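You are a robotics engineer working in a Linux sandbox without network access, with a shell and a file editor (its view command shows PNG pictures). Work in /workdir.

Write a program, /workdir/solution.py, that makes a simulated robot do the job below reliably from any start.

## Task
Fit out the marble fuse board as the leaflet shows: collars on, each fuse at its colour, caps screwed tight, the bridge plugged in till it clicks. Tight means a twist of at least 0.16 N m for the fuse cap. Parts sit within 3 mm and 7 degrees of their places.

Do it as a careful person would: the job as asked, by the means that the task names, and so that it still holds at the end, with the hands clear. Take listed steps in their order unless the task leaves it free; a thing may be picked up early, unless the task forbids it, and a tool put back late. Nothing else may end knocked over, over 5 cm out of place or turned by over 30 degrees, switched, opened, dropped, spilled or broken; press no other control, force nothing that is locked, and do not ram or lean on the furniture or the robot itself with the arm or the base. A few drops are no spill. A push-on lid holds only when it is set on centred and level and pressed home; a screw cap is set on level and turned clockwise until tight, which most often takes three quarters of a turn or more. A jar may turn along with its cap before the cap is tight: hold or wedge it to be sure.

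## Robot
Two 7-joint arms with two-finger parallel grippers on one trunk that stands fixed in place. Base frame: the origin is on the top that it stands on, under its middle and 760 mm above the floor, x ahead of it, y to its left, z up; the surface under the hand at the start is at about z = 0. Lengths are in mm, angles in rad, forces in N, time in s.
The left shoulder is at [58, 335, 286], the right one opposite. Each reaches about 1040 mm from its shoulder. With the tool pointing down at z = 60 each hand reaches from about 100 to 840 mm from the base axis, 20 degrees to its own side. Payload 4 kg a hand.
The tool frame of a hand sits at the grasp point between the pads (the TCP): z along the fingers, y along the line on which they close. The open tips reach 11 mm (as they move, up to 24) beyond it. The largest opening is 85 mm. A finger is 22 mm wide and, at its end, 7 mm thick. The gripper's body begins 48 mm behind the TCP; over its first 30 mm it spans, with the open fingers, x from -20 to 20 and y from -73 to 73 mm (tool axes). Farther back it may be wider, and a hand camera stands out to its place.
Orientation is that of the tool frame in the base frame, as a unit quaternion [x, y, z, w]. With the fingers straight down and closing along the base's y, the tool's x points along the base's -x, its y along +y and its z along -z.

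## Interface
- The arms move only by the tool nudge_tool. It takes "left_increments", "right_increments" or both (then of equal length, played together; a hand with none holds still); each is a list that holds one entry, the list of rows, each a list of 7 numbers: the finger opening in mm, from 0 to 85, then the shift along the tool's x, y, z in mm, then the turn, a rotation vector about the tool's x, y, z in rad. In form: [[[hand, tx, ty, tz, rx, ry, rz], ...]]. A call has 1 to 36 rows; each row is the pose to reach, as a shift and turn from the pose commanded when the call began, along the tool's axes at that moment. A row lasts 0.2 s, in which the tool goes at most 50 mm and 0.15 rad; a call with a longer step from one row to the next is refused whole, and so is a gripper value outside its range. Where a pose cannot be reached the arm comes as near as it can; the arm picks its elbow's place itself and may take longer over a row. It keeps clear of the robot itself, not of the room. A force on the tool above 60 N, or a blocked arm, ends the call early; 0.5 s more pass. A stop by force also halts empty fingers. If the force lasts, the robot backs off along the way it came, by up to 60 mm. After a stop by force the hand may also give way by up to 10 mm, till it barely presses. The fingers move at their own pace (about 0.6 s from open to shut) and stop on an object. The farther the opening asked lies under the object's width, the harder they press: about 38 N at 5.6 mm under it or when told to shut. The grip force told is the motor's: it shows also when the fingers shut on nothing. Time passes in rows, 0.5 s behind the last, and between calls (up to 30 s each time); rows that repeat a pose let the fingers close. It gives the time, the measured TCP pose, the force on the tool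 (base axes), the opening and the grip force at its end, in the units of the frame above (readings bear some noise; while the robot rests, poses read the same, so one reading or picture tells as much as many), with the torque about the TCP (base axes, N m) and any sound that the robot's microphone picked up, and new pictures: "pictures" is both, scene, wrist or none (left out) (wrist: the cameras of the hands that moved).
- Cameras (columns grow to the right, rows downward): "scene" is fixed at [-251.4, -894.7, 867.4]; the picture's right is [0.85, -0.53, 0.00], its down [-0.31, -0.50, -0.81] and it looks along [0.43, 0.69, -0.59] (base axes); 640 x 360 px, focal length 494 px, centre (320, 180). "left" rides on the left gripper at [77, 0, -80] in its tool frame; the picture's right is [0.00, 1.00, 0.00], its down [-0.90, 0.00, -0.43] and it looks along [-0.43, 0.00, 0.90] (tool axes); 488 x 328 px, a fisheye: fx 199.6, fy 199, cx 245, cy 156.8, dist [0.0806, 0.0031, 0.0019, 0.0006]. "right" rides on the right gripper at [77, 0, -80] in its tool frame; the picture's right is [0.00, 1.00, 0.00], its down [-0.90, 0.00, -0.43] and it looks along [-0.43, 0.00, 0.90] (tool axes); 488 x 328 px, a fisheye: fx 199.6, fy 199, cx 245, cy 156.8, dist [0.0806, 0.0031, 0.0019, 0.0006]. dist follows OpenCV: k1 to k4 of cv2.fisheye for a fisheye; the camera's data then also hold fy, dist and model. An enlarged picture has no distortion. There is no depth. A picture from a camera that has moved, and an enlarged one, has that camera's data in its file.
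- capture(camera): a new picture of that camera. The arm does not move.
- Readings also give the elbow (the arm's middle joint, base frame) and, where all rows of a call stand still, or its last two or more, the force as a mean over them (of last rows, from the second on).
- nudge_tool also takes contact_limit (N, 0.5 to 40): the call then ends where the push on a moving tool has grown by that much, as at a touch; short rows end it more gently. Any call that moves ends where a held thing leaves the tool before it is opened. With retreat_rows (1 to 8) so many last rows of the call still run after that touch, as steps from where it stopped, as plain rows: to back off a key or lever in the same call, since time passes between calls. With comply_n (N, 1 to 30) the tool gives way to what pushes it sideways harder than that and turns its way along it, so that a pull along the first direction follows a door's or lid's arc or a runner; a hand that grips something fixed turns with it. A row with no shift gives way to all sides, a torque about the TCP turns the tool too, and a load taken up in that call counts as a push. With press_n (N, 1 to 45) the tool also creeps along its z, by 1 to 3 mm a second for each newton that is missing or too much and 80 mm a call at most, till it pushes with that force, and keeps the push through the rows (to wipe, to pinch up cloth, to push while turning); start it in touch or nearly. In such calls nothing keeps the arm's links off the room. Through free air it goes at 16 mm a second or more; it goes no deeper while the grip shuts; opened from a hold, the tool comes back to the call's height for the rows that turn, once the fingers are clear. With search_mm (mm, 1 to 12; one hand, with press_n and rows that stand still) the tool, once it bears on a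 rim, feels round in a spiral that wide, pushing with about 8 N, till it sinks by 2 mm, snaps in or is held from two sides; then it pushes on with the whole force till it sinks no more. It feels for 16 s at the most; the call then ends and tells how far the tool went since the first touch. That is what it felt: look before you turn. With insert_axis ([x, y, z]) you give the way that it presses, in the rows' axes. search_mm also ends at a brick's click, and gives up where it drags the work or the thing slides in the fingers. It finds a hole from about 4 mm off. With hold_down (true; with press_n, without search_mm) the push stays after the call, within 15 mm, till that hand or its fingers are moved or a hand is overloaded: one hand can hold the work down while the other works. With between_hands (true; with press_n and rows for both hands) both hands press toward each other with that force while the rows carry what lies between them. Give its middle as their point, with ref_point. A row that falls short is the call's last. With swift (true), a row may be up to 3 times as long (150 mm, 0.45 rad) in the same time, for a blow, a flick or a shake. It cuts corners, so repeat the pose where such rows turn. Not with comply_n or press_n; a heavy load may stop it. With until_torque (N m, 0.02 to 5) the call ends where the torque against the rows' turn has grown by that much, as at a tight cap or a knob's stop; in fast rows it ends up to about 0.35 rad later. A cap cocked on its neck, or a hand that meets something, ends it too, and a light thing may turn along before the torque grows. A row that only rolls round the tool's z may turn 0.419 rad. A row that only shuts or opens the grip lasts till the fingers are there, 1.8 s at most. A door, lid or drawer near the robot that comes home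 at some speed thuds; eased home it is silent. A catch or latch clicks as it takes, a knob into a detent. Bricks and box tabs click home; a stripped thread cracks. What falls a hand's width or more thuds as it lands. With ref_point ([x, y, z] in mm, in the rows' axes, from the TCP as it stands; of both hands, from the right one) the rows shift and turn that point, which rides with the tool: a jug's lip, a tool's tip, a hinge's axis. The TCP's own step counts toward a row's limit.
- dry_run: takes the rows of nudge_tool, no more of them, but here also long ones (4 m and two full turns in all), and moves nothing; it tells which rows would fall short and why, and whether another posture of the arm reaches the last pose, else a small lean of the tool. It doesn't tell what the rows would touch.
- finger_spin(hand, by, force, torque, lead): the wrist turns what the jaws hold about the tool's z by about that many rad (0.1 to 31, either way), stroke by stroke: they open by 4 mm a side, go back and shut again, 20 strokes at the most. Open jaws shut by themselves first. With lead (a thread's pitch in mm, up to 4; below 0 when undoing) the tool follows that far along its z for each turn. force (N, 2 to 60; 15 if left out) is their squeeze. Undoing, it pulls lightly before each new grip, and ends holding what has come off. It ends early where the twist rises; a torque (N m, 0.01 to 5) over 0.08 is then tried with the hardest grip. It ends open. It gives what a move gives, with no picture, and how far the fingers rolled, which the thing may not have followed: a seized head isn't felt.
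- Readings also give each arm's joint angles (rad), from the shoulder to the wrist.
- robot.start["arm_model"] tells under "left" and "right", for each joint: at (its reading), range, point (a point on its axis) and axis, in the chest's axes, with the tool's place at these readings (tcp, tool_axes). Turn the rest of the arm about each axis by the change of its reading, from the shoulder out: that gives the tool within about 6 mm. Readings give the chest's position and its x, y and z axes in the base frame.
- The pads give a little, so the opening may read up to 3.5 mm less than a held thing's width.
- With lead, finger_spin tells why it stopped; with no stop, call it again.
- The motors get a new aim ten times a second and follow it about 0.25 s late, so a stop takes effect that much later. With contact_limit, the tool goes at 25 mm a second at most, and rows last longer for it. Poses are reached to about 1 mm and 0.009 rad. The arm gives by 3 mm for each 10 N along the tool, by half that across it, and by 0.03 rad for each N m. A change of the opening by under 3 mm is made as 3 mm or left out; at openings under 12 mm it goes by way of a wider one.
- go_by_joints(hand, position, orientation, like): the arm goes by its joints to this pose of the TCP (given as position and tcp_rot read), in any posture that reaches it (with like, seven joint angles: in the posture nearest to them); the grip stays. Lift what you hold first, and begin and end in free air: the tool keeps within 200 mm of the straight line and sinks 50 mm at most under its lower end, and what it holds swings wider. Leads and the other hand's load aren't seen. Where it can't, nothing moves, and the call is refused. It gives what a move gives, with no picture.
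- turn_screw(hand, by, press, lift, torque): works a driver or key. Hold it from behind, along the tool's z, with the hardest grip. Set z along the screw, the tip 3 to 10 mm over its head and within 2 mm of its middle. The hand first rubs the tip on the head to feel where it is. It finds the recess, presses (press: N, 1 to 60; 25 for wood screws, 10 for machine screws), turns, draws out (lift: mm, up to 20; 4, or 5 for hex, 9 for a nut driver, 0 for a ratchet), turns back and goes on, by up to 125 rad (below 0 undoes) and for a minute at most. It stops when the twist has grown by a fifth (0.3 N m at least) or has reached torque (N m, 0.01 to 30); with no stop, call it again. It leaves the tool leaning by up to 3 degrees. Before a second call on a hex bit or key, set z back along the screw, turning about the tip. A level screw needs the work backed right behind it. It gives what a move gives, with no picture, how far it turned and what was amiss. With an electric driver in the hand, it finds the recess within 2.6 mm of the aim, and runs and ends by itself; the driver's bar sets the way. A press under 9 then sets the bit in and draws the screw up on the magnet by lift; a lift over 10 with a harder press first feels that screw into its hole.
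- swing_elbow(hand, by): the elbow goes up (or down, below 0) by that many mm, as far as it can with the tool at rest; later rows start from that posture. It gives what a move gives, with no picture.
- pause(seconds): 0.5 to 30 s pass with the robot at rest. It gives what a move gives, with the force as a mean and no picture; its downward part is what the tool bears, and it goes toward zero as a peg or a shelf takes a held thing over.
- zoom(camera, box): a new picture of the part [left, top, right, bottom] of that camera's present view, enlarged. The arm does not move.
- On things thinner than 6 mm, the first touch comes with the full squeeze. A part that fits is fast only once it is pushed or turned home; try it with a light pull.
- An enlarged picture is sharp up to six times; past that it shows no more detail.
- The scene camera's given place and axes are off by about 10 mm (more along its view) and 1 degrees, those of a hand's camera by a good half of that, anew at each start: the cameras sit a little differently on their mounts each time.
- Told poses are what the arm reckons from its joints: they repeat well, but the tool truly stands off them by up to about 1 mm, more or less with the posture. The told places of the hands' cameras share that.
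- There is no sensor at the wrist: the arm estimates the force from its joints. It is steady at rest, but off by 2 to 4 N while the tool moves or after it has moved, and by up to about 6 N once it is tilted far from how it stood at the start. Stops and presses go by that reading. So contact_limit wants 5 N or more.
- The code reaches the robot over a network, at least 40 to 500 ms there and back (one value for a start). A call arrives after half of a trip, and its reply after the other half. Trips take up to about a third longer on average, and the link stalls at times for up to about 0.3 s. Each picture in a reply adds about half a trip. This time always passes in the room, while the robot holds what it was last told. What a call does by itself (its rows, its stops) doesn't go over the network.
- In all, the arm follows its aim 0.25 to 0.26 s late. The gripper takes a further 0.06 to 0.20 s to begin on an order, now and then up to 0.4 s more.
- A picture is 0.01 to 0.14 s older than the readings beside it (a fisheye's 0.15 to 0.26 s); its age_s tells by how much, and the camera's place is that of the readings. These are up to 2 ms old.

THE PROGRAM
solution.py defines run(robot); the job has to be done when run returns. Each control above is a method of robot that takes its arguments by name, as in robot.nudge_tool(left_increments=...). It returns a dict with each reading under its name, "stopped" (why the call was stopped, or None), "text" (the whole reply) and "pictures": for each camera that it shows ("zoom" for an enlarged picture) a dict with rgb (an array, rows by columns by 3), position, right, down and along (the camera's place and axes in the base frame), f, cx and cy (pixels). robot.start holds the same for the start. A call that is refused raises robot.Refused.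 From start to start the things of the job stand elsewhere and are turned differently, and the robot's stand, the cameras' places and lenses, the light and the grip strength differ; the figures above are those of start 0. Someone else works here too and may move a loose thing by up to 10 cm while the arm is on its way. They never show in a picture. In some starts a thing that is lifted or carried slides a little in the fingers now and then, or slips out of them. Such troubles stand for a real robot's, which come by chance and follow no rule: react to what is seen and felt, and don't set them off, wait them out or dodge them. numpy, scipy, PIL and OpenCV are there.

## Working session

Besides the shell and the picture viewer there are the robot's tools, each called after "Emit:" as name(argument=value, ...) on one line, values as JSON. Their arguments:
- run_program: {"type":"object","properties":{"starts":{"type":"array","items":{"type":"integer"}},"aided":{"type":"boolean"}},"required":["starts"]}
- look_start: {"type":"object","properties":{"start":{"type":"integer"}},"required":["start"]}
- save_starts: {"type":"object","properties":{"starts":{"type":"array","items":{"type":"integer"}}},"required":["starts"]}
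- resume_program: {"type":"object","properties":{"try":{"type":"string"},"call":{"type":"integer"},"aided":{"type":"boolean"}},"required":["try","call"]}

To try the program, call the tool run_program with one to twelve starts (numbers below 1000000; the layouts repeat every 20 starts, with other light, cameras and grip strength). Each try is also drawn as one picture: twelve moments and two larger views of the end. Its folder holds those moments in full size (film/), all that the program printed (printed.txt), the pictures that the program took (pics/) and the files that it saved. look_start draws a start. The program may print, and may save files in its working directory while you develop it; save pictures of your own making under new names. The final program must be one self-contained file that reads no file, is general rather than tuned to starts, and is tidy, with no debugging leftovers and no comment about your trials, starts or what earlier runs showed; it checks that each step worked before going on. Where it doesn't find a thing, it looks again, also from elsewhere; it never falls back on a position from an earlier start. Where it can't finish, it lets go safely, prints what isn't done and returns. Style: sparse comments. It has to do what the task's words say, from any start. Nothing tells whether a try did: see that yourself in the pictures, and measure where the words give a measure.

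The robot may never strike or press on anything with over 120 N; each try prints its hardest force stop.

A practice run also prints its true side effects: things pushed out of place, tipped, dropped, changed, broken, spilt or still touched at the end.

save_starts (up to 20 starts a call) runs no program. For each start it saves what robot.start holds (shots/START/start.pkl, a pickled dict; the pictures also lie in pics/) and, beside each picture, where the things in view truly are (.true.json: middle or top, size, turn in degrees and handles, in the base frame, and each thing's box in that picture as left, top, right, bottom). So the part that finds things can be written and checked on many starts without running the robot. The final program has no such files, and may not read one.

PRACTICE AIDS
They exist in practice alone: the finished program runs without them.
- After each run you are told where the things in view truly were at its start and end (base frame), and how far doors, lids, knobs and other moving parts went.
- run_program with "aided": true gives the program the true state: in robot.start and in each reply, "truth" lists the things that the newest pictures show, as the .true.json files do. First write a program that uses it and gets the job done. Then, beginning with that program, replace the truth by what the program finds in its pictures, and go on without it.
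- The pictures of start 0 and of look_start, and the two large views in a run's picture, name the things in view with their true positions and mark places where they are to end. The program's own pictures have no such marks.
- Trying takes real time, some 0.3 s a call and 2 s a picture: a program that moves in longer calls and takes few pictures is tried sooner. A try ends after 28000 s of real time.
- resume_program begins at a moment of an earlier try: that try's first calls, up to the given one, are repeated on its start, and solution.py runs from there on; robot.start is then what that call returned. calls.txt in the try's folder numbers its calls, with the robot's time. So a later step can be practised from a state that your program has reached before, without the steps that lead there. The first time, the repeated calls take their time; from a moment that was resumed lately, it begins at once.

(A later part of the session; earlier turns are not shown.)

```bash
cd /workdir && cat src/d_arm.py src/e_rig.py src/f_plan.py
```

```text
# ---------------------------------------------------------------- kinematics

LIMB = 48.0


class Arm:
    def __init__(self, start, hand):
        model = start['arm_model'][hand]
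        chest = shift(*start['chest position'])
        chest[:3, :3] = np.array(start['chest axes']).T
        self.at = np.array(model['at'])
        self.range = np.array(model['range'])
        self.points = apply(chest, np.array(model['point']))
        self.axes = unit(np.array(model['axis']) @ chest[:3, :3].T)
        self.tool = shift(*model['tcp'])
        self.tool[:3, :3] = Rotation.from_matrix(np.array(model['tool_axes']).T).as_matrix()
        self.tool = chest @ self.tool
        self.shoulder = np.array([*self.points[0, :2], self.points[1, 2]])
        self.upper = norm(self.points[3] - self.points[1])
        self.fore = norm(self.points[5] - self.points[3])
        self.hand = norm(self.tool[:3, 3] - self.points[5])

    def forward(self, q):
        """Joint places, joint axes and tool poses for rows of joint angles."""
        frame = np.tile(np.eye(4), (len(q), 1, 1))
        points, axes = [], []
        for point, axis, by in zip(self.points, self.axes, (q - self.at).T):
            points.append(frame[:, :3, :3] @ point + frame[:, :3, 3])
            axes.append(frame[:, :3, :3] @ axis)
            k = np.cross(np.eye(3), axis)
            step = np.tile(np.eye(4), (len(q), 1, 1))
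            step[:, :3, :3] += np.sin(by)[:, None, None] * k + (1 - np.cos(by))[:, None, None] * (k @ k)
            step[:, :3, 3] = point - step[:, :3, :3] @ point
            frame = frame @ step
        return np.stack(points, 1), np.stack(axes, 1), frame @ self.tool

    def solve(self, poses, swivel, seed=None):
        """Joint angles with the elbow swung out of its highest place by swivel, and their room to the stops."""
        reach = poses[:, :3, 3] - self.hand * poses[:, :3, 2] - self.shoulder
        side = unit(np.cross(Z, reach))
        up = np.cross(unit(reach), side)
        normal = side * np.cos(swivel)[:, None] - up * np.sin(swivel)[:, None]
        q = self.guess(reach) if seed is None else seed.copy()
        for _ in range(22 if seed is None else 10):
            points, axes, tool = self.forward(q)
            error = np.c_[(poses[:, :3, 3] - tool[:, :3, 3]) / 300,
                          rotvec(poses[:, :3, :3] @ np.swapaxes(tool[:, :3, :3], 1, 2)),
                          np.sum(normal * (self.shoulder - points[:, 3]), 1) / 600]
            elbow = np.sum(np.cross(axes, points[:, 3:4] - points) * normal[:, None], 2) * (np.arange(7) < 3)
            jac = np.concatenate([np.cross(axes, tool[:, None, :3, 3] - points) / 300, axes, elbow[..., None] / 600], 2)
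            step = np.linalg.solve(jac @ np.swapaxes(jac, 1, 2) + 3e-4 * np.eye(7), jac @ error[..., None])[..., 0]
            q += step / np.maximum(1, np.abs(step).max(1, keepdims=True) / 0.6)
        if seed is None:
            flipped = np.abs(wrap(q[:, 4])) > 2.2
            q[flipped, 4:] = q[flipped, 4:] * [1, -1, 1] + [np.pi, 0, np.pi]
            q = wrap(q)
        room = np.minimum(q - self.range[:, 0], self.range[:, 1] - q)
        room[:, 3] *= 3
        return q, np.where(norm(error[:, :6], axis=1) < 0.01, room.min(1), -1.0)

    def guess(self, reach):
        far = np.clip(norm(reach, axis=1), 200, self.upper + self.fore - 5)
        bend = np.arccos((far ** 2 - self.upper ** 2 - self.fore ** 2) / (2 * self.upper * self.fore))
        rise = np.arctan2(self.fore * np.sin(bend), self.upper + self.fore * np.cos(bend))
        q = np.zeros((len(reach), 7))
        q[:, 0] = np.arctan2(reach[:, 1], reach[:, 0]) * np.sign(self.axes[0, 2])
        q[:, 1] = np.arctan2(norm(reach[:, :2], axis=1), reach[:, 2]) - rise
        q[:, 3] = bend
        q[:, 5] = np.clip(np.pi - q[:, 1] - bend, 0.5, 2.0)
        return q

    def bones(self, q):
        """Centres of balls of radius LIMB that cover the arm from the shoulder to the finger tips."""
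        joints, _, tool = self.forward(q)
        ends = [joints[:, 1], joints[:, 3], joints[:, 5], tool[:, :3, 3] - 120 * tool[:, :3, 2]]
        balls = [a + (b - a) * k / count for a, b, count in zip(ends, ends[1:], (7, 5, 3)) for k in range(count)]
        gripper = np.array([(0, 0, -120), (60, 0, -95), (0, -30, -60), (0, 30, -60), (0, 0, -20)])
        return np.concatenate([np.stack(balls, 1), apply(tool, gripper)], 1)

    def swivel(self, q):
        joints = self.forward(q[None])[0][0] - self.shoulder
        side = unit(np.cross(Z, joints[5]))
        return np.arctan2(joints[3] @ side, joints[3] @ np.cross(unit(joints[5]), side))


# ---------------------------------------------------------------- moving

class Trouble(Exception):
    """A step did not go as it should."""


@dataclasses.dataclass
class Stance:
    hand: str
    pose: np.ndarray
    q: np.ndarray
    cost: float


@dataclasses.dataclass
class Load:
    """A part in a hand: its pose in the tool's frame, and where it was taken from."""
    hand: str
    kind: str
    hold: np.ndarray
    width: float
    origin: np.ndarray
    failures: int = 0


def camera_pose(picture):
    pose = shift(*picture['position'])
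    pose[:3, :3] = Rotation.from_matrix(np.array([picture[k] for k in ('right', 'down', 'along')]).T).as_matrix()
    return pose


def apart(a, b):
    """Distance and angle between poses."""
    between = inv(a) @ b
    return norm(between[..., :3, 3], axis=-1), norm(rotvec(between), axis=-1)


def paced(path, step):
    """The poses of the rows that follow a path, the last row a short one."""
    path = np.array(path)
    far, angle = apart(path[:-1], path[1:])
    length = np.r_[0, np.cumsum(np.maximum(far / step, angle / 0.135) + 1e-6)]
    brisk = max(length[-1] - 0.25, 0)
    marks = np.r_[np.linspace(0, brisk, int(np.ceil(brisk)) + 1)[1:], length[-1]]
    rows = np.tile(np.eye(4), (len(marks), 1, 1))
    rows[:, :3, :3] = Slerp(length, Rotation.from_matrix(path[:, :3, :3]))(marks).as_matrix()
    rows[:, :3, 3] = np.array([np.interp(marks, length, p) for p in path[:, :3, 3].T]).T
    return rows


class Rig:
    """The arms, their fingers and their cameras."""

    def __init__(self, robot):
        self.robot, self.state, self.load = robot, robot.start, None
        self.arms = {hand: Arm(robot.start, hand) for hand in HANDS}
        self.lenses = {hand: robot.start['pictures'][hand] for hand in HANDS}
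        self.cameras = {hand: Camera(inv(self.pose(hand)) @ camera_pose(self.lenses[hand])) for hand in HANDS}
        self.opening = dict.fromkeys(HANDS, 85.0)

    def pose(self, hand):
        pose = shift(*self.state[hand + '_position'])
        pose[:3, :3] = Rotation.from_quat(self.state[hand + '_tcp_rot']).as_matrix()
        return pose

    def joints(self, hand):
        return np.array(self.state[hand + '_joint angles'])

    def width(self, hand):
        return self.state[hand + '_width']

    def holds(self, hand):
        return self.load is not None and self.load.hand == hand

    def lowest(self, hand, poses):
        """Height of the lowest point of the hand and its load."""
        points = hand_model(round(self.width(hand))).edges[:, :3]
        if self.holds(hand):
            points = np.r_[points, apply(self.load.hold, MODELS[self.load.kind].edges[:, :3])]
        return apply(poses, points)[..., 2].min(-1)

    def call(self, control, **arguments):
        """Runs a control; tells whether it ended early."""
        try:
            self.state = getattr(self.robot, control)(**arguments)
        except self.robot.Refused as refusal:
            raise Trouble(f'{control} was refused: {refusal}') from None
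        if self.load and self.width(self.load.hand) < 7:
            self.load = None
            raise Trouble('the part slipped out of the fingers')
        return bool(self.state['stopped'])

    def rows(self, hand, rows, **options):
        return self.call('nudge_tool', **{hand + '_increments': [np.array(rows, float).tolist()]}, **options)

    def increments(self, hand, poses):
        steps = inv(self.pose(hand)) @ poses
        return {hand + '_increments': [np.c_[np.full(len(steps), self.opening[hand]), steps[:, :3, 3], rotvec(steps)].tolist()]}

    def play(self, paths, **options):
        """Takes hands through a pose for each row; tells whether a touch ended it early."""
        count = max(len(path) for path in paths.values())
        for rows in np.array_split(np.arange(count), -(-count // 22)):
            arguments = {}
            for hand, path in paths.items():
                arguments.update(self.increments(hand, path[np.minimum(rows, len(path) - 1)]))
            if self.call('nudge_tool', **arguments, **options):
                if 'as was asked' in self.state['stopped']:
                    return True
                raise Trouble('the arm was stopped: ' + self.state['stopped'])
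            if not all(self.is_at(hand, path[min(rows[-1], len(path) - 1)], 5) for hand, path in paths.items()):
                raise Trouble('the arm fell short')
        return False

    def is_at(self, hand, pose, within):
        far, angle = apart(self.pose(hand), pose)
        return far < within and angle < within / 100

    def line(self, hand, *poses, step=25.0, **options):
        return self.play({hand: paced([self.pose(hand), *poses], step)}, **options)

    def feel(self, hand, *poses, force=8.0):
        return self.line(hand, *poses, step=10.0, contact_limit=force)

    def rise(self, hand, level):
        by = level - self.lowest(hand, self.pose(hand))
        if by > 2:
            self.line(hand, shift(z=by) @ self.pose(hand), step=35.0)

    def reaches(self, hand, pose):
        rows = self.increments(hand, paced([self.pose(hand), pose], 40.0))
        return 'fall short' not in self.robot.dry_run(**rows)['text']

    def route(self, stance, level):
        """A path on which the joints turn evenly, with the hand and its load kept above the level."""
        hand, share = stance.hand, np.linspace(0, 1, 41)[:, None]
        now, q = self.pose(hand), self.joints(hand)
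        path = self.arms[hand].forward(q + share * (stance.q - q))[2]
        straight = now[:3, 3] + share * (stance.pose[:3, 3] - now[:3, 3])
        bow = path[:, :3, 3] - path[0, :3, 3] - share * (path[-1, :3, 3] - path[0, :3, 3])
        bow[:, 2] = np.maximum(bow[:, 2], 0)
        path[:, :3, 3] = straight + bow
        path[0], path[-1] = now, stance.pose
        path[:, 2, 3] += np.maximum(0, level - self.lowest(hand, path))
        return np.array([now, *path])

    def travel(self, level, *stances):
        """Takes each hand to its stance or, where that lies under the level, straight above it."""
        paths = {stance.hand: paced(self.route(stance, level), 44.0) for stance in stances}
        try:
            self.play(paths)
        except Trouble as trouble:
            if 'fell short' not in str(trouble):
                raise
        for stance in stances:
            hand, goal, arm = stance.hand, paths[stance.hand][-1], self.arms[stance.hand]
            if not self.is_at(hand, goal, 5) or abs(arm.swivel(self.joints(hand)) - arm.swivel(stance.q)) > 0.45:
                self.repose(stance, goal, level)

    def repose(self, stance, goal, level):
        """Brings the elbow, and with it the hand, to where they should be."""
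        hand = stance.hand
        if not self.is_at(hand, goal, 20):
            self.rise(hand, level + 60)
            goal = shift(z=max(0, level + 60 - self.lowest(hand, goal))) @ goal
        swivel = np.array([self.arms[hand].swivel(stance.q)])
        like = self.arms[hand].solve(goal[None], swivel, stance.q[None])[0][0]
        if self.call('go_by_joints', hand=hand, position=goal[:3, 3].tolist(), like=like.tolist(),
                     orientation=Rotation.from_matrix(goal[:3, :3]).as_quat().tolist()) or not self.is_at(hand, goal, 6):
            raise Trouble('the arm did not get to its place')

    def fingers(self, hand, opening):
        self.opening[hand] = float(np.clip(opening, 0, 85))
        self.rows(hand, [[self.opening[hand], 0, 0, 0, 0, 0, 0]])
        return self.width(hand)

    def press(self, hand, force, **options):
        """Pushes straight down."""
        self.rows(hand, [[self.opening[hand], 0, 0, 0, 0, 0, 0]] * 5, press_n=force,
                  insert_axis=(-self.pose(hand)[2, :3]).tolist(), **options)

    def roll_room(self, hand):
        """How far the last joint can roll the tool anticlockwise (negative) and clockwise, seen along the fingers."""
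        arm = self.arms[hand]
        ends = (0.87 * arm.range[6] - self.joints(hand)[6]) * np.sign(arm.axes[6] @ arm.tool[:3, 2])
        return ends.min(), ends.max()

    def roll(self, hand, angle, sink=0.0, **options):
        """Sets the fingers, then rolls the tool about its axis and sinks it in two steps on the way."""
        count = int(np.ceil(abs(angle) / 0.41))
        rows, depth = [[self.opening[hand], 0, 0, 0, 0, 0, 0]], 0.0
        for k in range(count):
            for _ in range((k == 0) + (k == count // 2) if sink else 0):
                depth += sink / 2
                rows.append([self.opening[hand], 0, 0, depth, 0, 0, angle * k / count])
            rows.append([self.opening[hand], 0, 0, depth, 0, 0, angle * (k + 1) / count])
        return self.rows(hand, rows + rows[-1:], **options)

    def look(self, hand, point, half):
        """An enlarged picture of what lies within half of the point."""
        camera, lens = self.cameras[hand], self.lenses[hand]
        sight = apply(inv(self.pose(hand) @ camera.mount), np.array(point, float))
        angle = np.arctan2(norm(sight[:2]), sight[2])
        centre = unit(sight[:2]) * angle * (1 + lens['dist'][0] * angle ** 2) * lens['f'] + (lens['cx'], lens['cy'])
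        size = np.array(lens['rgb'].shape[1::-1])
        side = np.clip(lens['f'] * np.arctan2(half, norm(sight)), 30, 125)
        centre = np.clip(centre, side, size - side)
        picture = self.robot.zoom(camera=hand, box=np.r_[centre - side, centre + side].astype(int).tolist())['pictures']['zoom']
        hands = [(hand_model(round(self.width(h))), self.pose(h)) for h in HANDS]
        return View(picture, camera, self.pose(hand), hands)


# ---------------------------------------------------------------- planning

SIDE = {'left': 1, 'right': -1}
SWIVELS = np.array([0.45, 0.1, 0.75, -0.3])
LEANS = (0.0, 0.18, 0.32, 0.45, 0.58, -0.2, -0.38)
STEEPEST = np.cos(0.66)

# The widths that the jaws can close on; then, for each way in, the tool's pitch from the part's top,
# the height at which it aims, and how far the finger tips go past that.
QUARTER = np.pi / 2
GRIPS = {
    'collar': ((50,), ((0, 3.5, 0), (QUARTER, 9, 12), (-QUARTER, 9, 12))),
    'fuse': ((22,), ((0, 33.5, 0), (QUARTER, 19, 8.5), (-QUARTER, 19, 8.5), (np.pi, 28, 0))),
    'cap': ((38,), ((0, 14, 0), (QUARTER, 20, 14), (-QUARTER, 20, 14), (np.pi, 26, 0))),
    'bridge': ((18, 40), ((0, 22, 0), (QUARTER, 27, 6), (-QUARTER, 27, 6), (np.pi, 32, 0))),
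}


@dataclasses.dataclass
class Grip:
    """The tool's pose in a part's frame, and the openings before and after closing."""
    pose: np.ndarray
    width: float
    opening: float
    cost: float


def grips(kind, spare, shallow):
    widths, ways = GRIPS[kind.split()[-1]]
    for (k, width), (pitch, height, past), lean in itertools.product(enumerate(widths), ways, LEANS):
        pose = turn(Z * k * QUARTER) @ shift(z=height) @ downward(0, pitch) @ shift(z=past - 11 * abs(np.sin(lean)) - shallow)
        cost = (0.7 if lean > 0 else 1.6) * lean ** 2 + 0.4 * abs(lean) + 0.2 * k + 0.12 * shallow + 0.05 * (17 - spare)
        yield Grip(pose @ turn(Y * lean) @ shift(z=-tip_reach(width)), width, width + spare, cost)


def spins(kind):
    """The turns about its axis that leave a part as it is."""
    count = 2 if kind == 'bridge' else 24
    return np.array([turn(Z * 2 * np.pi * k / count) for k in range(count)])


def from_top(hold):
    return hold[2, 2] < -STEEPEST


def clearance(points, things):
    """Least distance of each set of points from the table and the things, as far as it is under 14."""
    gaps = np.minimum(points[..., 2], 14)
    low = points[..., 2] < 115
    places, least = points[low], gaps[low]
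    for solid, pose in things:
        near = np.flatnonzero(np.all(np.abs(places[:, :2] - apply(pose, solid.middle)[:2]) < solid.radius + 14, 1))
        least[near] = np.minimum(least[near], solid.distance(apply(inv(pose), places[near])))
    gaps[low] = least
    return gaps.min(-1)


def least_gap(points, others):
    squares = np.sum(points ** 2, -1)[..., None] - 2 * points @ others.T + np.sum(others ** 2, -1)
    return np.sqrt(np.maximum(squares.min((-1, -2)), 0))


def squeeze(gap, least, enough):
    """A cost that grows as the gap narrows, and is infinite under the least."""
    return np.where(gap < least, np.inf, 2 * (np.maximum(enough - gap, 0) / (enough - least)) ** 2)


def effort(q_a, q_b):
    return 0.14 * np.abs(q_a - q_b).max(-1)


class Planner:
    """Chooses among poses of a hand by reach, by room and by the way there."""

    def __init__(self, rig, scene):
        self.rig, self.scene, self.shunned = rig, scene, []
        self.posts = np.array([(*arm.shoulder[:2], z) for arm in rig.arms.values() for z in range(0, 330, 40)]
                              + [(0, 0, z) for z in range(0, 800, 40)], float)
        self.homes = {}
        for hand in HANDS:
            poses = [shift(330, 410 * SIDE[hand], 280) @ downward(yaw * SIDE[hand], 0.15) for yaw in (-0.3, -0.6, 0.9)]
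            self.homes[hand] = self.best(hand, poses, alone=True, start=0.0)

    def straying(self, points):
        """Other things stand around the job's own, so a hand should not reach out past these unless it is high."""
        corners = [apply(pose, solid.edges[::9, :3])[:, :2] for solid, pose in self.scene.things()]
        if not corners:
            return np.zeros(len(points))
        sides = ConvexHull(np.concatenate([*corners, self.posts[:, :2]])).equations
        out = (points[..., :2] @ sides[:, :2].T + sides[:, 2]).max(-1) - 0.3 * points[..., 2]
        return 0.025 * np.maximum(0, np.where(points[..., 2] < 330, out, 0).max(-1) - 15)

    def rate(self, hand, poses, openings=(85,), but=None, alone=False):
        """Costs and joint angles, for each pose and each place of the elbow."""
        arm, poses = self.rig.arms[hand], np.array(poses)
        cost, q = np.full((len(poses), len(SWIVELS)), np.inf), np.zeros((len(poses), len(SWIVELS), 7))
        span = norm(poses[:, :3, 3] - arm.hand * poses[:, :3, 2] - arm.shoulder, axis=1)
        live = np.flatnonzero((span > 245) & (span < arm.upper + arm.fore - 10))
        if not len(live):
            return cost, q
        points = apply(poses[live], np.concatenate([hand_model(round(o)).edges[k % 2::2, :3] for k, o in enumerate(openings)]))
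        things = self.scene.things(but)
        own = squeeze(clearance(points + 6 * Z, things), 1.5, 11) + self.straying(points[:, ::5])
        own += np.where(clearance(points, things) < 1.2, np.inf, 0)
        own += squeeze(least_gap(points[:, ::3], self.posts) - LIMB, 8, 45)
        for pose in (pose for h, pose in self.shunned if h == hand):
            far, angle = apart(pose, poses[live])
            own += 2.0 * ((far < 25) & (angle < 0.3))
        live, own = live[own < 50], own[own < 50]
        if not len(live):
            return cost, q
        swivels = np.tile(SWIVELS * SIDE[hand], len(live))
        found, room = arm.solve(np.repeat(poses[live], len(SWIVELS), 0), swivels)
        others = self.posts[norm(self.posts[:, :2] - arm.shoulder[:2], axis=1) > 1]
        if not alone:
            others = np.r_[others, self.rig.arms[OTHER[hand]].bones(self.homes[OTHER[hand]].q[None])[0]]
        posture = squeeze(room, 0.1, 0.45) + squeeze(least_gap(arm.bones(found), others) - 2 * LIMB, 5, 60)
        cost[live] = own[:, None] + posture.reshape(len(live), -1) + 0.9 * (SWIVELS - SWIVELS[0]) ** 2
        q[live] = found.reshape(len(live), -1, 7)
        return cost, q

    def best(self, hand, poses, extra=0.0, start=1.0, **options):
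        cost, q = self.rate(hand, poses, **options)
        cost = cost + np.reshape(extra, (-1, 1)) + start * effort(q, self.rig.joints(hand))
        k, s = np.unravel_index(cost.argmin(), cost.shape)
        return Stance(hand, np.array(poses[k]), q[k, s], cost[k, s])

    def overlook(self, hand, spot, far, yaws):
        """A stance with the camera that far above the spot, and the fingers out of its way."""
        mount, poses = self.rig.cameras[hand].mount, []
        for yaw in yaws:
            tool = downward(yaw, 0.42)
            sight = (tool @ mount)[:3, :3] @ unit(np.array([0, -0.14, 1]))
            poses.append(shift(*(np.r_[spot[:2], 0] - far * sight - (tool @ mount)[:3, 3])) @ tool)
        return self.best(hand, poses)

    def setting(self, hand, kind, hold, width, seat, start=1.0):
        """The stance in which a held part is at its seat."""
        return self.best(hand, seat @ spins(kind) @ inv(hold), openings=(width, width + 10), start=start)

    def taking(self, part, seat):
        """The stance and grip in which to take a loose part, so that it can be brought to the seat."""
        hands = sorted(HANDS, key=lambda hand: norm(part.middle - self.rig.arms[hand].shoulder))
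        best = None
        for (spare, shallow), hand in itertools.product(((17, 0), (10, 0), (12, 4), (12, 8)), hands):
            found = self.takings(hand, part, seat, list(grips(part.kind, spare, shallow)))
            if found and (best is None or found[0].cost < best[0].cost):
                best = found
            if best and best[0].cost < (3.0 if from_top(inv(best[1].pose)) else 6.0) + 0.4 * (17 - spare + shallow):
                break
        return best

    def takings(self, hand, part, seat, choices):
        found, direct, turns = [], [], spins(part.kind)
        for grip in choices:
            poses = part.pose @ turns @ grip.pose
            poses = poses[(poses[:, 2, 2] < -STEEPEST) & (np.abs(poses[:, 2, 1]) < np.abs(poses[:, 2, 1]).min() + 0.25)]
            if len(poses):
                cost, q = self.rate(hand, poses, (grip.opening, grip.width), but=part)
                cost += grip.cost + 3 * poses[:, 2, 1:2] ** 2 + effort(q, self.rig.joints(hand))
                if np.isfinite(cost.min()):
                    direct.append((cost.min(), grip, poses, cost, q))
        for least, grip, poses, cost, q in sorted(direct, key=lambda d: d[0])[:4]:
            if found and least > min(f[0].cost for f in found) - 0.2:
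                break
            if from_top(inv(grip.pose)):
                then, then_q = self.rate(hand, seat @ turns @ grip.pose, (grip.width, grip.width + 10))
                cost = cost + (then.ravel() + effort(q[:, :, None], then_q.reshape(-1, 7))).min(-1)
            else:
                k, s = np.unravel_index(cost.argmin(), cost.shape)
                meeting = self.meeting(hand, part.kind, inv(grip.pose), grip.width, seat, q[k, s])
                cost = cost + (1 + meeting[0].cost if meeting else np.inf)
            k, s = np.unravel_index(cost.argmin(), cost.shape)
            if np.isfinite(cost[k, s]):
                found.append((Stance(hand, poses[k], q[k, s], cost[k, s]), grip))
        return min(found, key=lambda f: f[0].cost, default=None)

    def second_grips(self, taker, kind, hold, width, seat):
        """The grips from the top in which the other hand can take over a held part and set it."""
        given = np.concatenate([hand_model(round(w)).edges[:, :3] for w in (width, width + 12)])
        found = []
        for grip in (g for shallow in (0, 5) for g in grips(kind, 14, shallow) if from_top(inv(g.pose))):
            poses = hold @ spins(kind) @ grip.pose
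            poses = poses[np.abs(poses[:, 1, 1]) < 0.14]
            costs = []
            for pose in poses:
                gap = min(hand_model(round(w)).distance(apply(inv(pose), given)).min() for w in (grip.width, grip.opening))
                costs.append(grip.cost + squeeze(gap, 2.5, 12))
            found += [(cost, grip, inv(hold) @ pose) for cost, pose in zip(costs, poses) if np.isfinite(cost)]
        setting, kept = {}, []
        for cost, grip, pose in sorted(found, key=lambda f: f[0])[:12]:
            if id(grip) not in setting:
                setting[id(grip)] = self.setting(taker, kind, inv(grip.pose), grip.width, seat, start=0.0)
            stance = setting[id(grip)]
            if np.isfinite(stance.cost):
                kept.append((Grip(pose, grip.width, grip.opening, cost + stance.cost), stance))
        return sorted(kept, key=lambda k: k[0].cost)[:4]

    def meeting(self, giver, kind, hold, width, seat, start):
        """The giver's stance, the taker's stance and its grip, for passing a part from hand to hand."""
        taker, best = OTHER[giver], None
        leans = np.array([turn(Z * yaw) @ turn(Y * pitch) for yaw in (0, -0.35, 0.35) for pitch in (0, -0.4, 0.4, -0.8, 0.8)])
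        for grip, setting in self.second_grips(taker, kind, hold, width, seat):
            a, b = inv(hold)[:3, 2], grip.pose[:3, 2]
            across = unit(b - a) * SIDE[giver]
            ahead = unit(np.cross(a + b + 0.05 * inv(hold)[:3, 0], across))
            level = np.eye(4)
            level[:3, :3] = ahead, across, np.cross(ahead, across)
            parts = np.concatenate([shift(x, 0, 215) @ leans @ level @ shift(*-MODELS[kind].middle) for x in (330, 390)])
            give, give_q = self.rate(giver, parts @ inv(hold), (width,), alone=True)
            take, take_q = self.rate(taker, parts @ grip.pose, (grip.opening,), alone=True)
            give += effort(give_q, start)
            take += effort(take_q, self.homes[taker].q) + effort(take_q, setting.q)
            cost = give.min(1) + take.min(1) + grip.cost
            k = cost.argmin()
            if np.isfinite(cost[k]) and (best is None or cost[k] < best[0].cost):
                best = (Stance(giver, parts[k] @ inv(hold), give_q[k, give[k].argmin()], cost[k]),
                        Stance(taker, parts[k] @ grip.pose, take_q[k, take[k].argmin()], cost[k]), grip)
        return best

    def turning(self, pose, hand):
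        """A stance with the tool upright in the pose, of a hand that can roll all the way round there."""
        poses, found = pose @ spins('cap'), []
        for other in HANDS:
            cost = np.sort(self.rate(other, poses, (48,))[0][:, 0])[:14].mean()
            found.append((cost + 0.7 * (other != hand), other))
        return self.best(min(found)[1], poses, openings=(48,))
```

```bash
cd /workdir && cat src/g_job.py
```

```text
# ---------------------------------------------------------------- the job

@dataclasses.dataclass(eq=False)
class Slot:
    """A part's place on the board, with the heights of its foot: clear above it, when set down and when home."""
    name: str
    kind: str
    place: tuple
    clear: float
    rest: float
    home: float

    def seat(self, height):
        return shift(*self.place, height)


SLOTS = [*[Slot(f'collar on the {colour} socket', 'collar', at, 66, 36, 36) for colour, at in SOCKETS.items()],
         *[Slot(f'{colour} fuse', f'{colour} fuse', at, 63, 28, 28) for colour, at in SOCKETS.items()],
         *[Slot(f'cap on the {colour} socket', 'cap', at, 85, 59, 48) for colour, at in SOCKETS.items()],
         Slot('bridge', 'bridge', PLUG, 47, 24, 24)]
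HELD = {**MODELS, 'collar': Solid(tube(DARK, (0, 18), 24.8, bore=18.4))}
PITCH = 3.66
TWIST = 0.32
ATTEMPTS = 8
OUTLOOKS = {hand: np.array([305.0, 280 * SIDE[hand], 0]) for hand in HANDS}
EVERY_YAW = np.arange(24) * np.pi / 12


def canonical(kind, pose):
    """The same part at the same place: a collar with its upper face up, a round part with its y axis level."""
    if kind == 'collar' and pose[2, 2] < 0:
        pose = pose @ shift(z=18) @ turn(X * np.pi)
    if kind != 'bridge' and abs(pose[2, 2]) < 0.998:
        pose = pose @ turn(Z * np.arctan2(pose[2, 1], pose[2, 0]))
    return pose


class Job:
    def __init__(self, robot):
        self.rig = Rig(robot)
        self.scene = Scene([(ARM_BASE, shift(*at)) for at in [(0, 0), *[arm.shoulder[:2] for arm in self.rig.arms.values()]]])
        self.planner = Planner(self.rig, self.scene)
        self.done, self.false, self.changed = [], [], None

    def run(self):
        try:
            if self.persist('finding the board', self.begin):
                all(self.persist(slot.name, functools.partial(self.fill, slot)) for slot in SLOTS)
        finally:
            self.end()

    def persist(self, name, step):
        for attempt in range(ATTEMPTS):
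            try:
                if attempt:
                    self.withdraw()
                step()
                return True
            except Trouble as trouble:
                print(f'{name}: {trouble}')
                if self.rig.load:
                    self.rig.load.failures += 1
        return False

    def fill(self, slot):
        if slot not in self.scene.fitted:
            if self.rig.load and self.rig.load.failures > 2:
                self.put_down()
            if not self.rig.load:
                self.fetch(slot)
            if not from_top(self.rig.load.hold):
                self.pass_over(slot)
            self.insert(slot)
        if slot.kind == 'cap':
            self.screw(slot)
        self.done.append(slot)

    def end(self):
        for step in (self.withdraw, self.put_down, self.withdraw, *[functools.partial(self.park, hand) for hand in HANDS]):
            try:
                step()
            except Trouble as trouble:
                print(f'clearing the hands: {trouble}')
        left = [slot.name for slot in SLOTS if slot not in self.done]
        print('Not done: ' + ', '.join(left) if left else 'The fuse board is fitted out.')

    # ------------------------------------------------------------ getting about

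    @property
    def level(self):
        """The height at which a hand and its load pass over everything that belongs to the job."""
        return 26 + max([60.0] + [apply(pose, solid.edges[:, :3])[:, 2].max() for solid, pose in self.scene.things()])

    def park(self, hand):
        home = self.planner.homes[hand]
        if not self.rig.is_at(hand, home.pose, 20):
            self.rig.travel(self.level, home)

    def go(self, stance):
        """Takes a hand to its stance, or above it, with the other hand out of the way."""
        if not np.isfinite(stance.cost):
            raise Trouble('no posture of the arm leaves enough room')
        self.park(OTHER[stance.hand])
        self.rig.travel(self.level, stance)

    def withdraw(self):
        """Lets go of what is not a load, and lifts both hands."""
        rig = self.rig
        for hand in HANDS:
            if not rig.holds(hand) and rig.opening[hand] < rig.width(hand) - 1 and rig.width(hand) > 7:
                rig.fingers(hand, rig.width(hand) + 10)
        if norm(rig.pose('left')[:3, 3] - rig.pose('right')[:3, 3]) < 120:
            hand = OTHER[rig.load.hand] if rig.load else 'left'
            rig.line(hand, rig.pose(hand) @ shift(z=-80))
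        for hand in HANDS:
            rig.rise(hand, self.level)

    # ------------------------------------------------------------ looking

    def begin(self):
        rig, planner = self.rig, self.planner
        stances = [planner.overlook(hand, OUTLOOKS[hand], 405, np.arange(-0.6, 0.7, 0.15)) for hand in HANDS]
        rig.travel(self.level, *stances)
        views = [rig.look(hand, OUTLOOKS[hand], 250) for hand in HANDS]
        self.find_board([rig.look(hand, (320, 0, 0), 210) for hand in HANDS])
        near = [rig.look(hand, OUTLOOKS[hand] + (x, y, 0), 125) for hand in HANDS for x, y in ()]
        for hand in reversed(HANDS):
            self.calibrate(hand)
        for view in views + near:
            self.take_stock(view)

    def find_board(self, views=()):
        """Finds the board in the views, or else from one place after another above the table."""
        scene, hand = self.scene, self.rig.load.hand if self.rig.load else None
        board = find_board(views, scene.robot)
        for spot in ((300, 0), (300, 150), (300, -150), (380, 0), (220, 0)):
            if board is not None:
                break
            looker = hand or HANDS[spot[1] < 0]
            self.go(self.planner.overlook(looker, spot, 380, EVERY_YAW))
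            board = find_board([self.look(looker, (*spot, 0), 220)], scene.robot)
        if board is None:
            raise Trouble('the board is not to be seen')
        scene.board = board

    def calibrate(self, hand):
        """Fits the camera's place on the tool to views of the board from two heights and two sides."""
        rig, scene, camera = self.rig, self.scene, self.rig.cameras[hand]
        middle = scene.board[:3, 3]
        self.go(self.planner.best(hand, [shift(*middle[:2], 215) @ downward(yaw) for yaw in EVERY_YAW]))
        views = [rig.look(hand, middle, 150)]
        back, ahead = rig.roll_room(hand)
        rig.roll(hand, 2.3 if ahead > -back else -2.3)
        views.append(rig.look(hand, middle, 150))
        rig.line(hand, shift(z=-85) @ rig.pose(hand), step=35.0)
        views.append(rig.look(hand, middle, 140))
        board, support = scene.board, 0.0
        for reach in (18, 5):
            shown = [(view, *view.surface(BOARD, board, scene.robot, 40)) for view in views]
            camera.white = np.median(np.concatenate([v.colours(pixels[stuff == WHITE]) for v, pixels, stuff, _ in shown]), 0)
            board, support = fit(BOARD, board, views, scene.robot, (6, 6, 0.3, 0.002, 0.002, 0.05), reach=reach,
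                                 mount_doubt=(6, 6, 10, 0.012, 0.012, 0.012))
        if support < 0.45:
            camera.mount = camera.told
            raise Trouble('the board does not look as it should')
        scene.board = levelled(board)

    def look(self, hand, point, half):
        view, load = self.rig.look(hand, point, half), self.rig.load
        if load:
            view.hands.append((HELD[load.kind], self.rig.pose(load.hand) @ load.hold))
        return view

    def follow_board(self, view, others=()):
        """The board's pose as the view shows it, or None if it is no longer about where it was."""
        scene = self.scene
        others = [*scene.things(board=False), *others]
        for reach in (4, 15):
            pose, support = fit(BOARD, scene.board, [view], others, (reach, reach, 0.8, 0.004, 0.004, reach / 130), reach=reach)
            if support > 0.42 and view.likeness(BOARD, pose, others, 40) > 0.5:
                scene.board = levelled(pose)
                return pose
        return None

    def board_in(self, view, others=()):
        pose = self.follow_board(view, others)
        if pose is None:
            self.withdraw()
            self.find_board()
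            raise Trouble('the board was not where it had been')
        return pose

    def wanted(self, kind):
        taken = sum(slot.kind == kind for slot in self.scene.fitted) + bool(self.rig.load and self.rig.load.kind == kind)
        return sum(slot.kind == kind for slot in SLOTS) - taken

    def take_stock(self, view, kinds=MODELS):
        """Brings the plates and the loose parts up to date, as far as the view shows them."""
        scene = self.scene
        for support, (solid, pose) in find_plates(view, [(BOARD, scene.board), *scene.robot]):
            if support > 0.3:
                scene.plates = [p for p in scene.plates if norm((p[1] - pose)[:3, 3]) > 140] + [(solid, pose)]
        search = Search(view, scene)
        found = [search.settle(part.kind, part.pose) for part in search.parts([kind for kind in kinds if self.wanted(kind)])]
        found = [part for part in found if all(norm(part.middle - place) > 15 for place in self.false)]
        kept = [part for part in scene.loose if part.kind not in kinds or not search.covers(part)]
        scene.loose = []
        for part in sorted(found + kept, key=lambda part: -part.score):
            if sum(p.kind == part.kind for p in scene.loose) < self.wanted(part.kind) and \
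                    all(norm(part.middle - p.middle) > 24 for p in scene.loose):
                scene.loose.append(part)

    def survey(self, spot, kind, closely):
        """Looks down on the spot from high up and, if the kind does not show, at the places around it one by one."""
        hand = HANDS[int(spot[1] < 0)]
        spot = np.clip([*spot[:2], 0], (200, -430, 0), (380, 430, 0))
        yaws = EVERY_YAW[6:19] if closely > 1 else np.arange(-0.9, 1, 0.15)
        self.go(self.planner.overlook(hand, spot, 405, yaws))
        if abs(spot[1] - self.scene.board[1, 3]) < 330 and self.follow_board(self.look(hand, self.scene.board[:3, 3], 170)) is None:
            self.find_board()
            self.go(self.planner.overlook(hand, spot, 405, yaws))
        self.take_stock(self.look(hand, spot, 250))
        for x, y in itertools.product((0, -150, 150), repeat=2) if closely else ():
            if self.candidates(kind):
                return
            self.take_stock(self.look(hand, spot + (x, y, 0), 120), [kind])

    def candidates(self, kind):
        return sorted((part for part in self.scene.loose if part.kind == kind), key=lambda part: -part.score)

    def examine(self, hand, part):
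        """Looks at a loose part from where the hand is; the part as it now shows, or None."""
        scene = self.scene
        view = self.look(hand, part.middle, 70)
        search = Search(view, scene, [(p.solid, p.pose) for p in scene.loose if norm(p.middle - part.middle) > 60])
        seen = [search.settle(p.kind, p.pose) for p in [part, *search.parts([part.kind], part.middle, 30)[:2]]]
        seen.append(search.refit(part))
        seen = [p for p in seen if p.score > 0.4 and norm(p.middle - part.middle) < 26]
        scene.loose.remove(part)
        if not seen:
            return None
        scene.loose.append(max(seen, key=lambda p: p.score))
        return scene.loose[-1]

    # ------------------------------------------------------------ taking a part

    def choose(self, slot):
        """A loose part for the slot, with the stance and the grip to take it in."""
        spots = [OUTLOOKS['left'], OUTLOOKS['right'], np.array([300.0, 0, 0])]
        if slot.kind in ('cap', 'bridge'):
            spots[:2] = spots[1::-1]
        rounds = [(spot, closely) for closely in range(3) for spot in spots]
        if self.changed is not None:
            spot, self.changed = self.changed, None
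            self.survey(spot, slot.kind, 1)
        for spot, closely in [(None, 0), *rounds]:
            if spot is not None:
                self.survey(spot, slot.kind, closely)
            plans = []
            for part in self.candidates(slot.kind):
                part.pose = canonical(part.kind, part.pose)
                plan = self.planner.taking(part, self.scene.board @ slot.seat(slot.rest))
                plans += [(part, *plan)] if plan else []
                if plan and plan[0].cost < 2.5:
                    break
            if plans:
                return min(plans, key=lambda plan: plan[1].cost)
        raise Trouble('no such part is to be found within reach')

    def fetch(self, slot):
        rig = self.rig
        part, stance, grip = self.choose(slot)
        for _ in range(4):
            rig.opening[stance.hand] = grip.opening
            self.go(stance)
            hand, before = stance.hand, part
            self.changed = before.middle
            part = self.examine(hand, before)
            if part is None:
                if before.score < 0.5:
                    self.false.append(before.middle)
                raise Trouble('the part is not where it was')
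            part.pose = canonical(part.kind, part.pose)
            plan = self.planner.taking(part, self.scene.board @ slot.seat(slot.rest))
            if plan is None:
                raise Trouble('there is no room to take the part')
            stance, grip = plan
            far, angle = apart(shift(z=rig.pose(hand)[2, 3] - stance.pose[2, 3]) @ stance.pose, rig.pose(hand))
            if stance.hand == hand and far < 45 and angle < 0.9:
                break
        try:
            self.take(part, stance, grip)
        except Trouble:
            self.planner.shunned.append((stance.hand, stance.pose))
            raise
        self.changed = None

    def take(self, part, stance, grip):
        rig, hand = self.rig, stance.hand
        rig.opening[hand] = grip.opening
        above = shift(z=rig.pose(hand)[2, 3] - stance.pose[2, 3]) @ stance.pose
        if not rig.is_at(hand, above, 12):
            self.go(stance)
        if abs(rig.width(hand) - grip.opening) > 3.5:
            rig.fingers(hand, grip.opening)
        if not rig.reaches(hand, stance.pose):
            raise Trouble('the arm cannot get down to the part')
        top = max(apply(p.pose, p.solid.edges[:, :3])[:, 2].max() for p in self.scene.loose if norm(p.middle - part.middle) < 60)
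        rise = top + 8 - rig.lowest(hand, stance.pose)
        rig.line(hand, *[shift(z=z) @ stance.pose for z in (max(rise, rig.pose(hand)[2, 3] - stance.pose[2, 3] - 10), rise)])
        rig.feel(hand, stance.pose)
        if not rig.is_at(hand, stance.pose, 3.5):
            raise Trouble('the fingers touched something on the way down')
        width = rig.fingers(hand, 0)
        if abs(width - grip.width) > 4.5:
            rig.fingers(hand, grip.opening)
            raise Trouble('the fingers did not close on the part')
        hold = inv(rig.pose(hand)) @ stance.pose @ inv(grip.pose)
        rig.load = Load(hand, part.kind, hold, width, stance.pose @ inv(grip.pose))
        self.scene.loose.remove(part)
        self.scene.plates = list(self.scene.plates)
        if rig.feel(hand, shift(z=12) @ rig.pose(hand), force=16.0):
            rig.load = None
            raise Trouble('the part does not come free')

    def see_load(self, views):
        """Fits the held part's pose in the fingers, where it may have slid or turned."""
        load, tool = self.rig.load, self.rig.pose(self.rig.load.hand)
        solid, given = HELD[load.kind], tool @ load.hold
        bare = [copy.copy(view) for view in views]
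        for view in bare:
            view.hands = view.hands[:len(HANDS)]

        def attempt(slide, twist, doubt, trust):
            start = shift(z=-slide) @ nudged(tool @ shift(z=15), np.r_[0, 0, 0, Y * twist]) @ given
            pose, support = fit(solid, start, bare, [], (doubt, 1, doubt, 0.012, doubt / 90, 0.01), axes=tool, reach=2 + doubt)
            return trust * np.sqrt(support * np.mean([view.likeness(solid, pose, []) for view in bare])), pose

        tries = [attempt(0, 0, 2, 1.0), attempt(0, 0, 5, 0.93), attempt(6, 0, 4, 0.9)]
        if max(score for score, _ in tries) < 0.55:
            tries += [attempt(slide, twist, 6, 0.85) for slide in (0, 7, 14) for twist in (-0.5, -0.25, 0, 0.25, 0.5)]
        score, pose = max(tries, key=lambda t: t[0])
        if score < 0.4:
            load.failures += 1
            raise Trouble('the part does not lie in the fingers as it should')
        load.hold = inv(tool) @ pose

    def pass_over(self, slot):
        """Passes a part that was not taken from its top to the other hand, which takes it so."""
        rig, load = self.rig, self.rig.load
        giver, taker = load.hand, OTHER[load.hand]
        plan = self.planner.meeting(giver, load.kind, load.hold, load.width, self.scene.board @ slot.seat(slot.rest), rig.joints(giver))
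        if plan is None:
            load.failures += 2
            raise Trouble('the other hand cannot take the part over')
        giving, taking, grip = plan
        try:
            self.go(giving)
            rig.opening[taker] = grip.opening
            arm, back = rig.arms[taker], taking.pose @ shift(z=-85)
            q = arm.solve(back[None], np.array([arm.swivel(taking.q)]), taking.q[None])[0][0]
            rig.travel(self.level, Stance(taker, back, q, taking.cost))
            middle = apply(rig.pose(giver) @ load.hold, MODELS[load.kind].middle)
            self.see_load([self.look(hand, middle, 50) for hand in HANDS])
            goal = rig.pose(giver) @ load.hold @ grip.pose
            if not rig.reaches(taker, goal):
                raise Trouble('the hands cannot meet')
            rig.line(taker, goal @ shift(z=-70), goal @ shift(z=-32))
            rig.feel(taker, goal)
            if not rig.is_at(taker, goal, 4):
                raise Trouble('the taking hand touched something')
            width = rig.fingers(taker, 0)
            if abs(width - grip.width) > 4.5:
                raise Trouble('the taking hand did not close on the part')
        except Trouble:
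            self.planner.shunned += [(giver, giving.pose), (taker, taking.pose)]
            raise
        upright = shift(*load.origin[:2, 3], self.scene.ground(load.origin[None, :3, 3])[0])
        rig.load = Load(taker, load.kind, inv(rig.pose(taker)) @ goal @ inv(grip.pose), width, upright)
        rig.fingers(giver, load.width + 12)
        rig.line(giver, rig.pose(giver) @ shift(z=-75))
        self.park(giver)

    def put_down(self):
        """Sets a held part back where it was taken, or else on the nearest bare place."""
        rig, load = self.rig, self.rig.load
        if not load:
            return
        solid, things = MODELS[load.kind], self.scene.things()
        for far, angle in [(0, 0), *itertools.product((50, 90, 130), np.arange(8) * np.pi / 4)]:
            seat = shift(far * np.cos(angle), far * np.sin(angle)) @ load.origin
            points = apply(seat, solid.edges[:, :3])
            lift = self.scene.ground(points).max() - points[:, 2].min() if far else 0
            if far and clearance((points + Z * (lift + 8))[None], things)[0] < 7:
                continue
            stance = self.planner.setting(load.hand, load.kind, load.hold, load.width, shift(z=lift + 3) @ seat)
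            if np.isfinite(stance.cost) and stance.pose[2, 2] < -0.7:
                self.go(stance)
                break
        pose = rig.pose(load.hand)
        rig.feel(load.hand, shift(z=-rig.lowest(load.hand, pose) - 2) @ pose)
        self.release()
        self.changed = pose[:3, 3]
        self.withdraw()

    def release(self):
        load, self.rig.load = self.rig.load, None
        self.rig.fingers(load.hand, self.rig.width(load.hand) + 10)

    # ------------------------------------------------------------ fitting a part

    def aim(self, slot):
        """Looks at the load and the board together; the tool's pose in which the part rests in its slot."""
        rig, load = self.rig, self.rig.load
        part, seat = rig.pose(load.hand) @ load.hold, self.scene.board @ slot.seat(slot.rest)
        view = self.look(load.hand, (apply(part, MODELS[load.kind].middle) + seat[:3, 3]) / 2, 85)
        self.see_load([view])
        view.hands[-1] = HELD[load.kind], rig.pose(load.hand) @ load.hold
        place = self.board_in(view) @ slot.seat(slot.rest)
        part = rig.pose(load.hand) @ load.hold
        if load.kind == 'bridge':
            seats = shift(*place[:3, 3]) @ turn(rotvec(self.scene.board)) @ spins(load.kind)
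            return seats[apart(part, seats)[1].argmin()] @ inv(load.hold)
        tilt = np.cross(part[:3, 2], Z)
        return shift(*place[:3, 3]) @ turn(unit(tilt) * np.arcsin(norm(tilt))) @ shift(*-part[:3, 3]) @ rig.pose(load.hand)

    def insert(self, slot):
        rig, load, hand = self.rig, self.rig.load, self.rig.load.hand
        self.changed = self.scene.board[:3, 3]
        for _ in range(3):
            stance = self.planner.setting(hand, load.kind, load.hold, load.width, self.scene.board @ slot.seat(slot.rest))
            self.go(stance)
            goal = self.aim(slot)
            if apart(goal, stance.pose)[1] < 0.12:
                break
        if not rig.reaches(hand, goal):
            self.planner.shunned.append((hand, stance.pose))
            raise Trouble('the arm cannot get down to the board')
        above = shift(z=slot.clear - slot.rest)
        for _ in range(3):
            rig.line(hand, shift(z=max(rig.pose(hand)[2, 3] - goal[2, 3] - 8, above[2, 3])) @ goal, above @ goal)
            goal = self.aim(slot)
            if rig.is_at(hand, above @ goal, 3.5):
                break
        rig.feel(hand, above @ goal, shift(z=-4) @ goal)
        forces = (25, 36) if load.kind == 'bridge' else (10,)
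        for force in forces:
            if rig.pose(hand)[2, 3] - goal[2, 3] > 3.5:
                rig.press(hand, force, search_mm=4 if load.kind == 'bridge' else 5)
        if rig.pose(hand)[2, 3] - goal[2, 3] > 5:
            raise Trouble('the part does not go into its place')
        self.release()
        rig.rise(hand, slot.rest + MODELS[slot.kind].high[2] + 12)
        self.confirm(hand, slot)
        self.changed = None

    def height_in(self, view, slot, heights):
        """The height of the part that stands straight in the slot, or None."""
        scene, solid = self.scene, HELD[slot.kind]
        scene.fitted.pop(slot, None)
        board = self.board_in(view, [(solid, scene.board @ slot.seat(heights[0]))])
        others, found = scene.things(), []
        for height in heights:
            pose, support = fit(solid, board @ slot.seat(height), [view], others, (1.5, 1.5, 3, 0.03, 0.03, 0.02), reach=3.5)
            found.append((np.sqrt(support * view.likeness(solid, pose, others)), inv(board) @ pose))
        score, pose = max(found, key=lambda f: f[0])
        if score < 0.42 or norm(pose[:2, 3] - slot.place) > 3.5 or pose[2, 2] < np.cos(0.12):
            return None
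        return pose[2, 3]

    def confirm(self, hand, slot):
        view = self.look(hand, apply(self.scene.board, np.r_[slot.place, slot.rest + 10]), 80)
        height = self.height_in(view, slot, slot.rest + np.array([0, 7, 14]))
        if height is None or height > slot.rest + 3:
            raise Trouble('the part is not in its place')
        self.scene.fitted[slot] = slot.kind, slot.seat(slot.rest)

    def screw(self, slot):
        """Runs the cap down its thread in long, light strokes, then tightens it by the twist."""
        rig, scene = self.rig, self.scene
        width = GRIPS['cap'][0][0]

        def grasp(height):
            return scene.board @ slot.seat(height + 15 + tip_reach(width)) @ downward(0)

        def cap_height():
            view = self.look(hand, apply(scene.board, np.r_[slot.place, 70]), 80)
            height = self.height_in(view, slot, np.linspace(slot.home, slot.rest, 3))
            if height is None:
                raise Trouble('the cap is not on its socket')
            scene.fitted[slot] = slot.kind, slot.seat(height)
            return height

        busy = min(HANDS, key=lambda hand: norm((rig.pose(hand) - scene.board)[:3, 3]))
        stance = self.planner.turning(grasp(slot.rest), busy)
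        hand = stance.hand
        rig.opening[hand] = width + 11
        self.go(stance)
        height = cap_height()
        goal = shift(*grasp(height)[:3, 3] - stance.pose[:3, 3]) @ stance.pose
        rig.line(hand, shift(z=28) @ goal)
        rig.feel(hand, goal)
        if not rig.is_at(hand, goal, 3.5):
            raise Trouble('the fingers touched something on the way down to the cap')
        left = (min(height, slot.rest) - slot.home) / PITCH * 2 * np.pi - 1.0
        while left > 0.5:
            back, ahead = rig.roll_room(hand)
            if ahead < min(left, 2.0):
                rig.opening[hand] = width + 9
                rig.roll(hand, max(back, ahead - left - 0.2))
            by = min(left, rig.roll_room(hand)[1])
            rig.opening[hand] = width - 3
            if rig.roll(hand, by, by / (2 * np.pi) * PITCH, until_torque=0.6):
                break
            left -= by
        for _ in range(3):
            rig.call('finger_spin', hand=hand, by=8, force=25, torque=TWIST, lead=PITCH)
            rig.opening[hand] = rig.width(hand)
            if 'twist' in (rig.state['stopped'] or ''):
                break
        else:
            raise Trouble('the cap does not come tight')
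        rig.rise(hand, slot.home + 36 + 12)
        if cap_height() > slot.home + 2.5:
            raise Trouble('the cap binds before it is down')


def run(robot):
    Job(robot).run()
```

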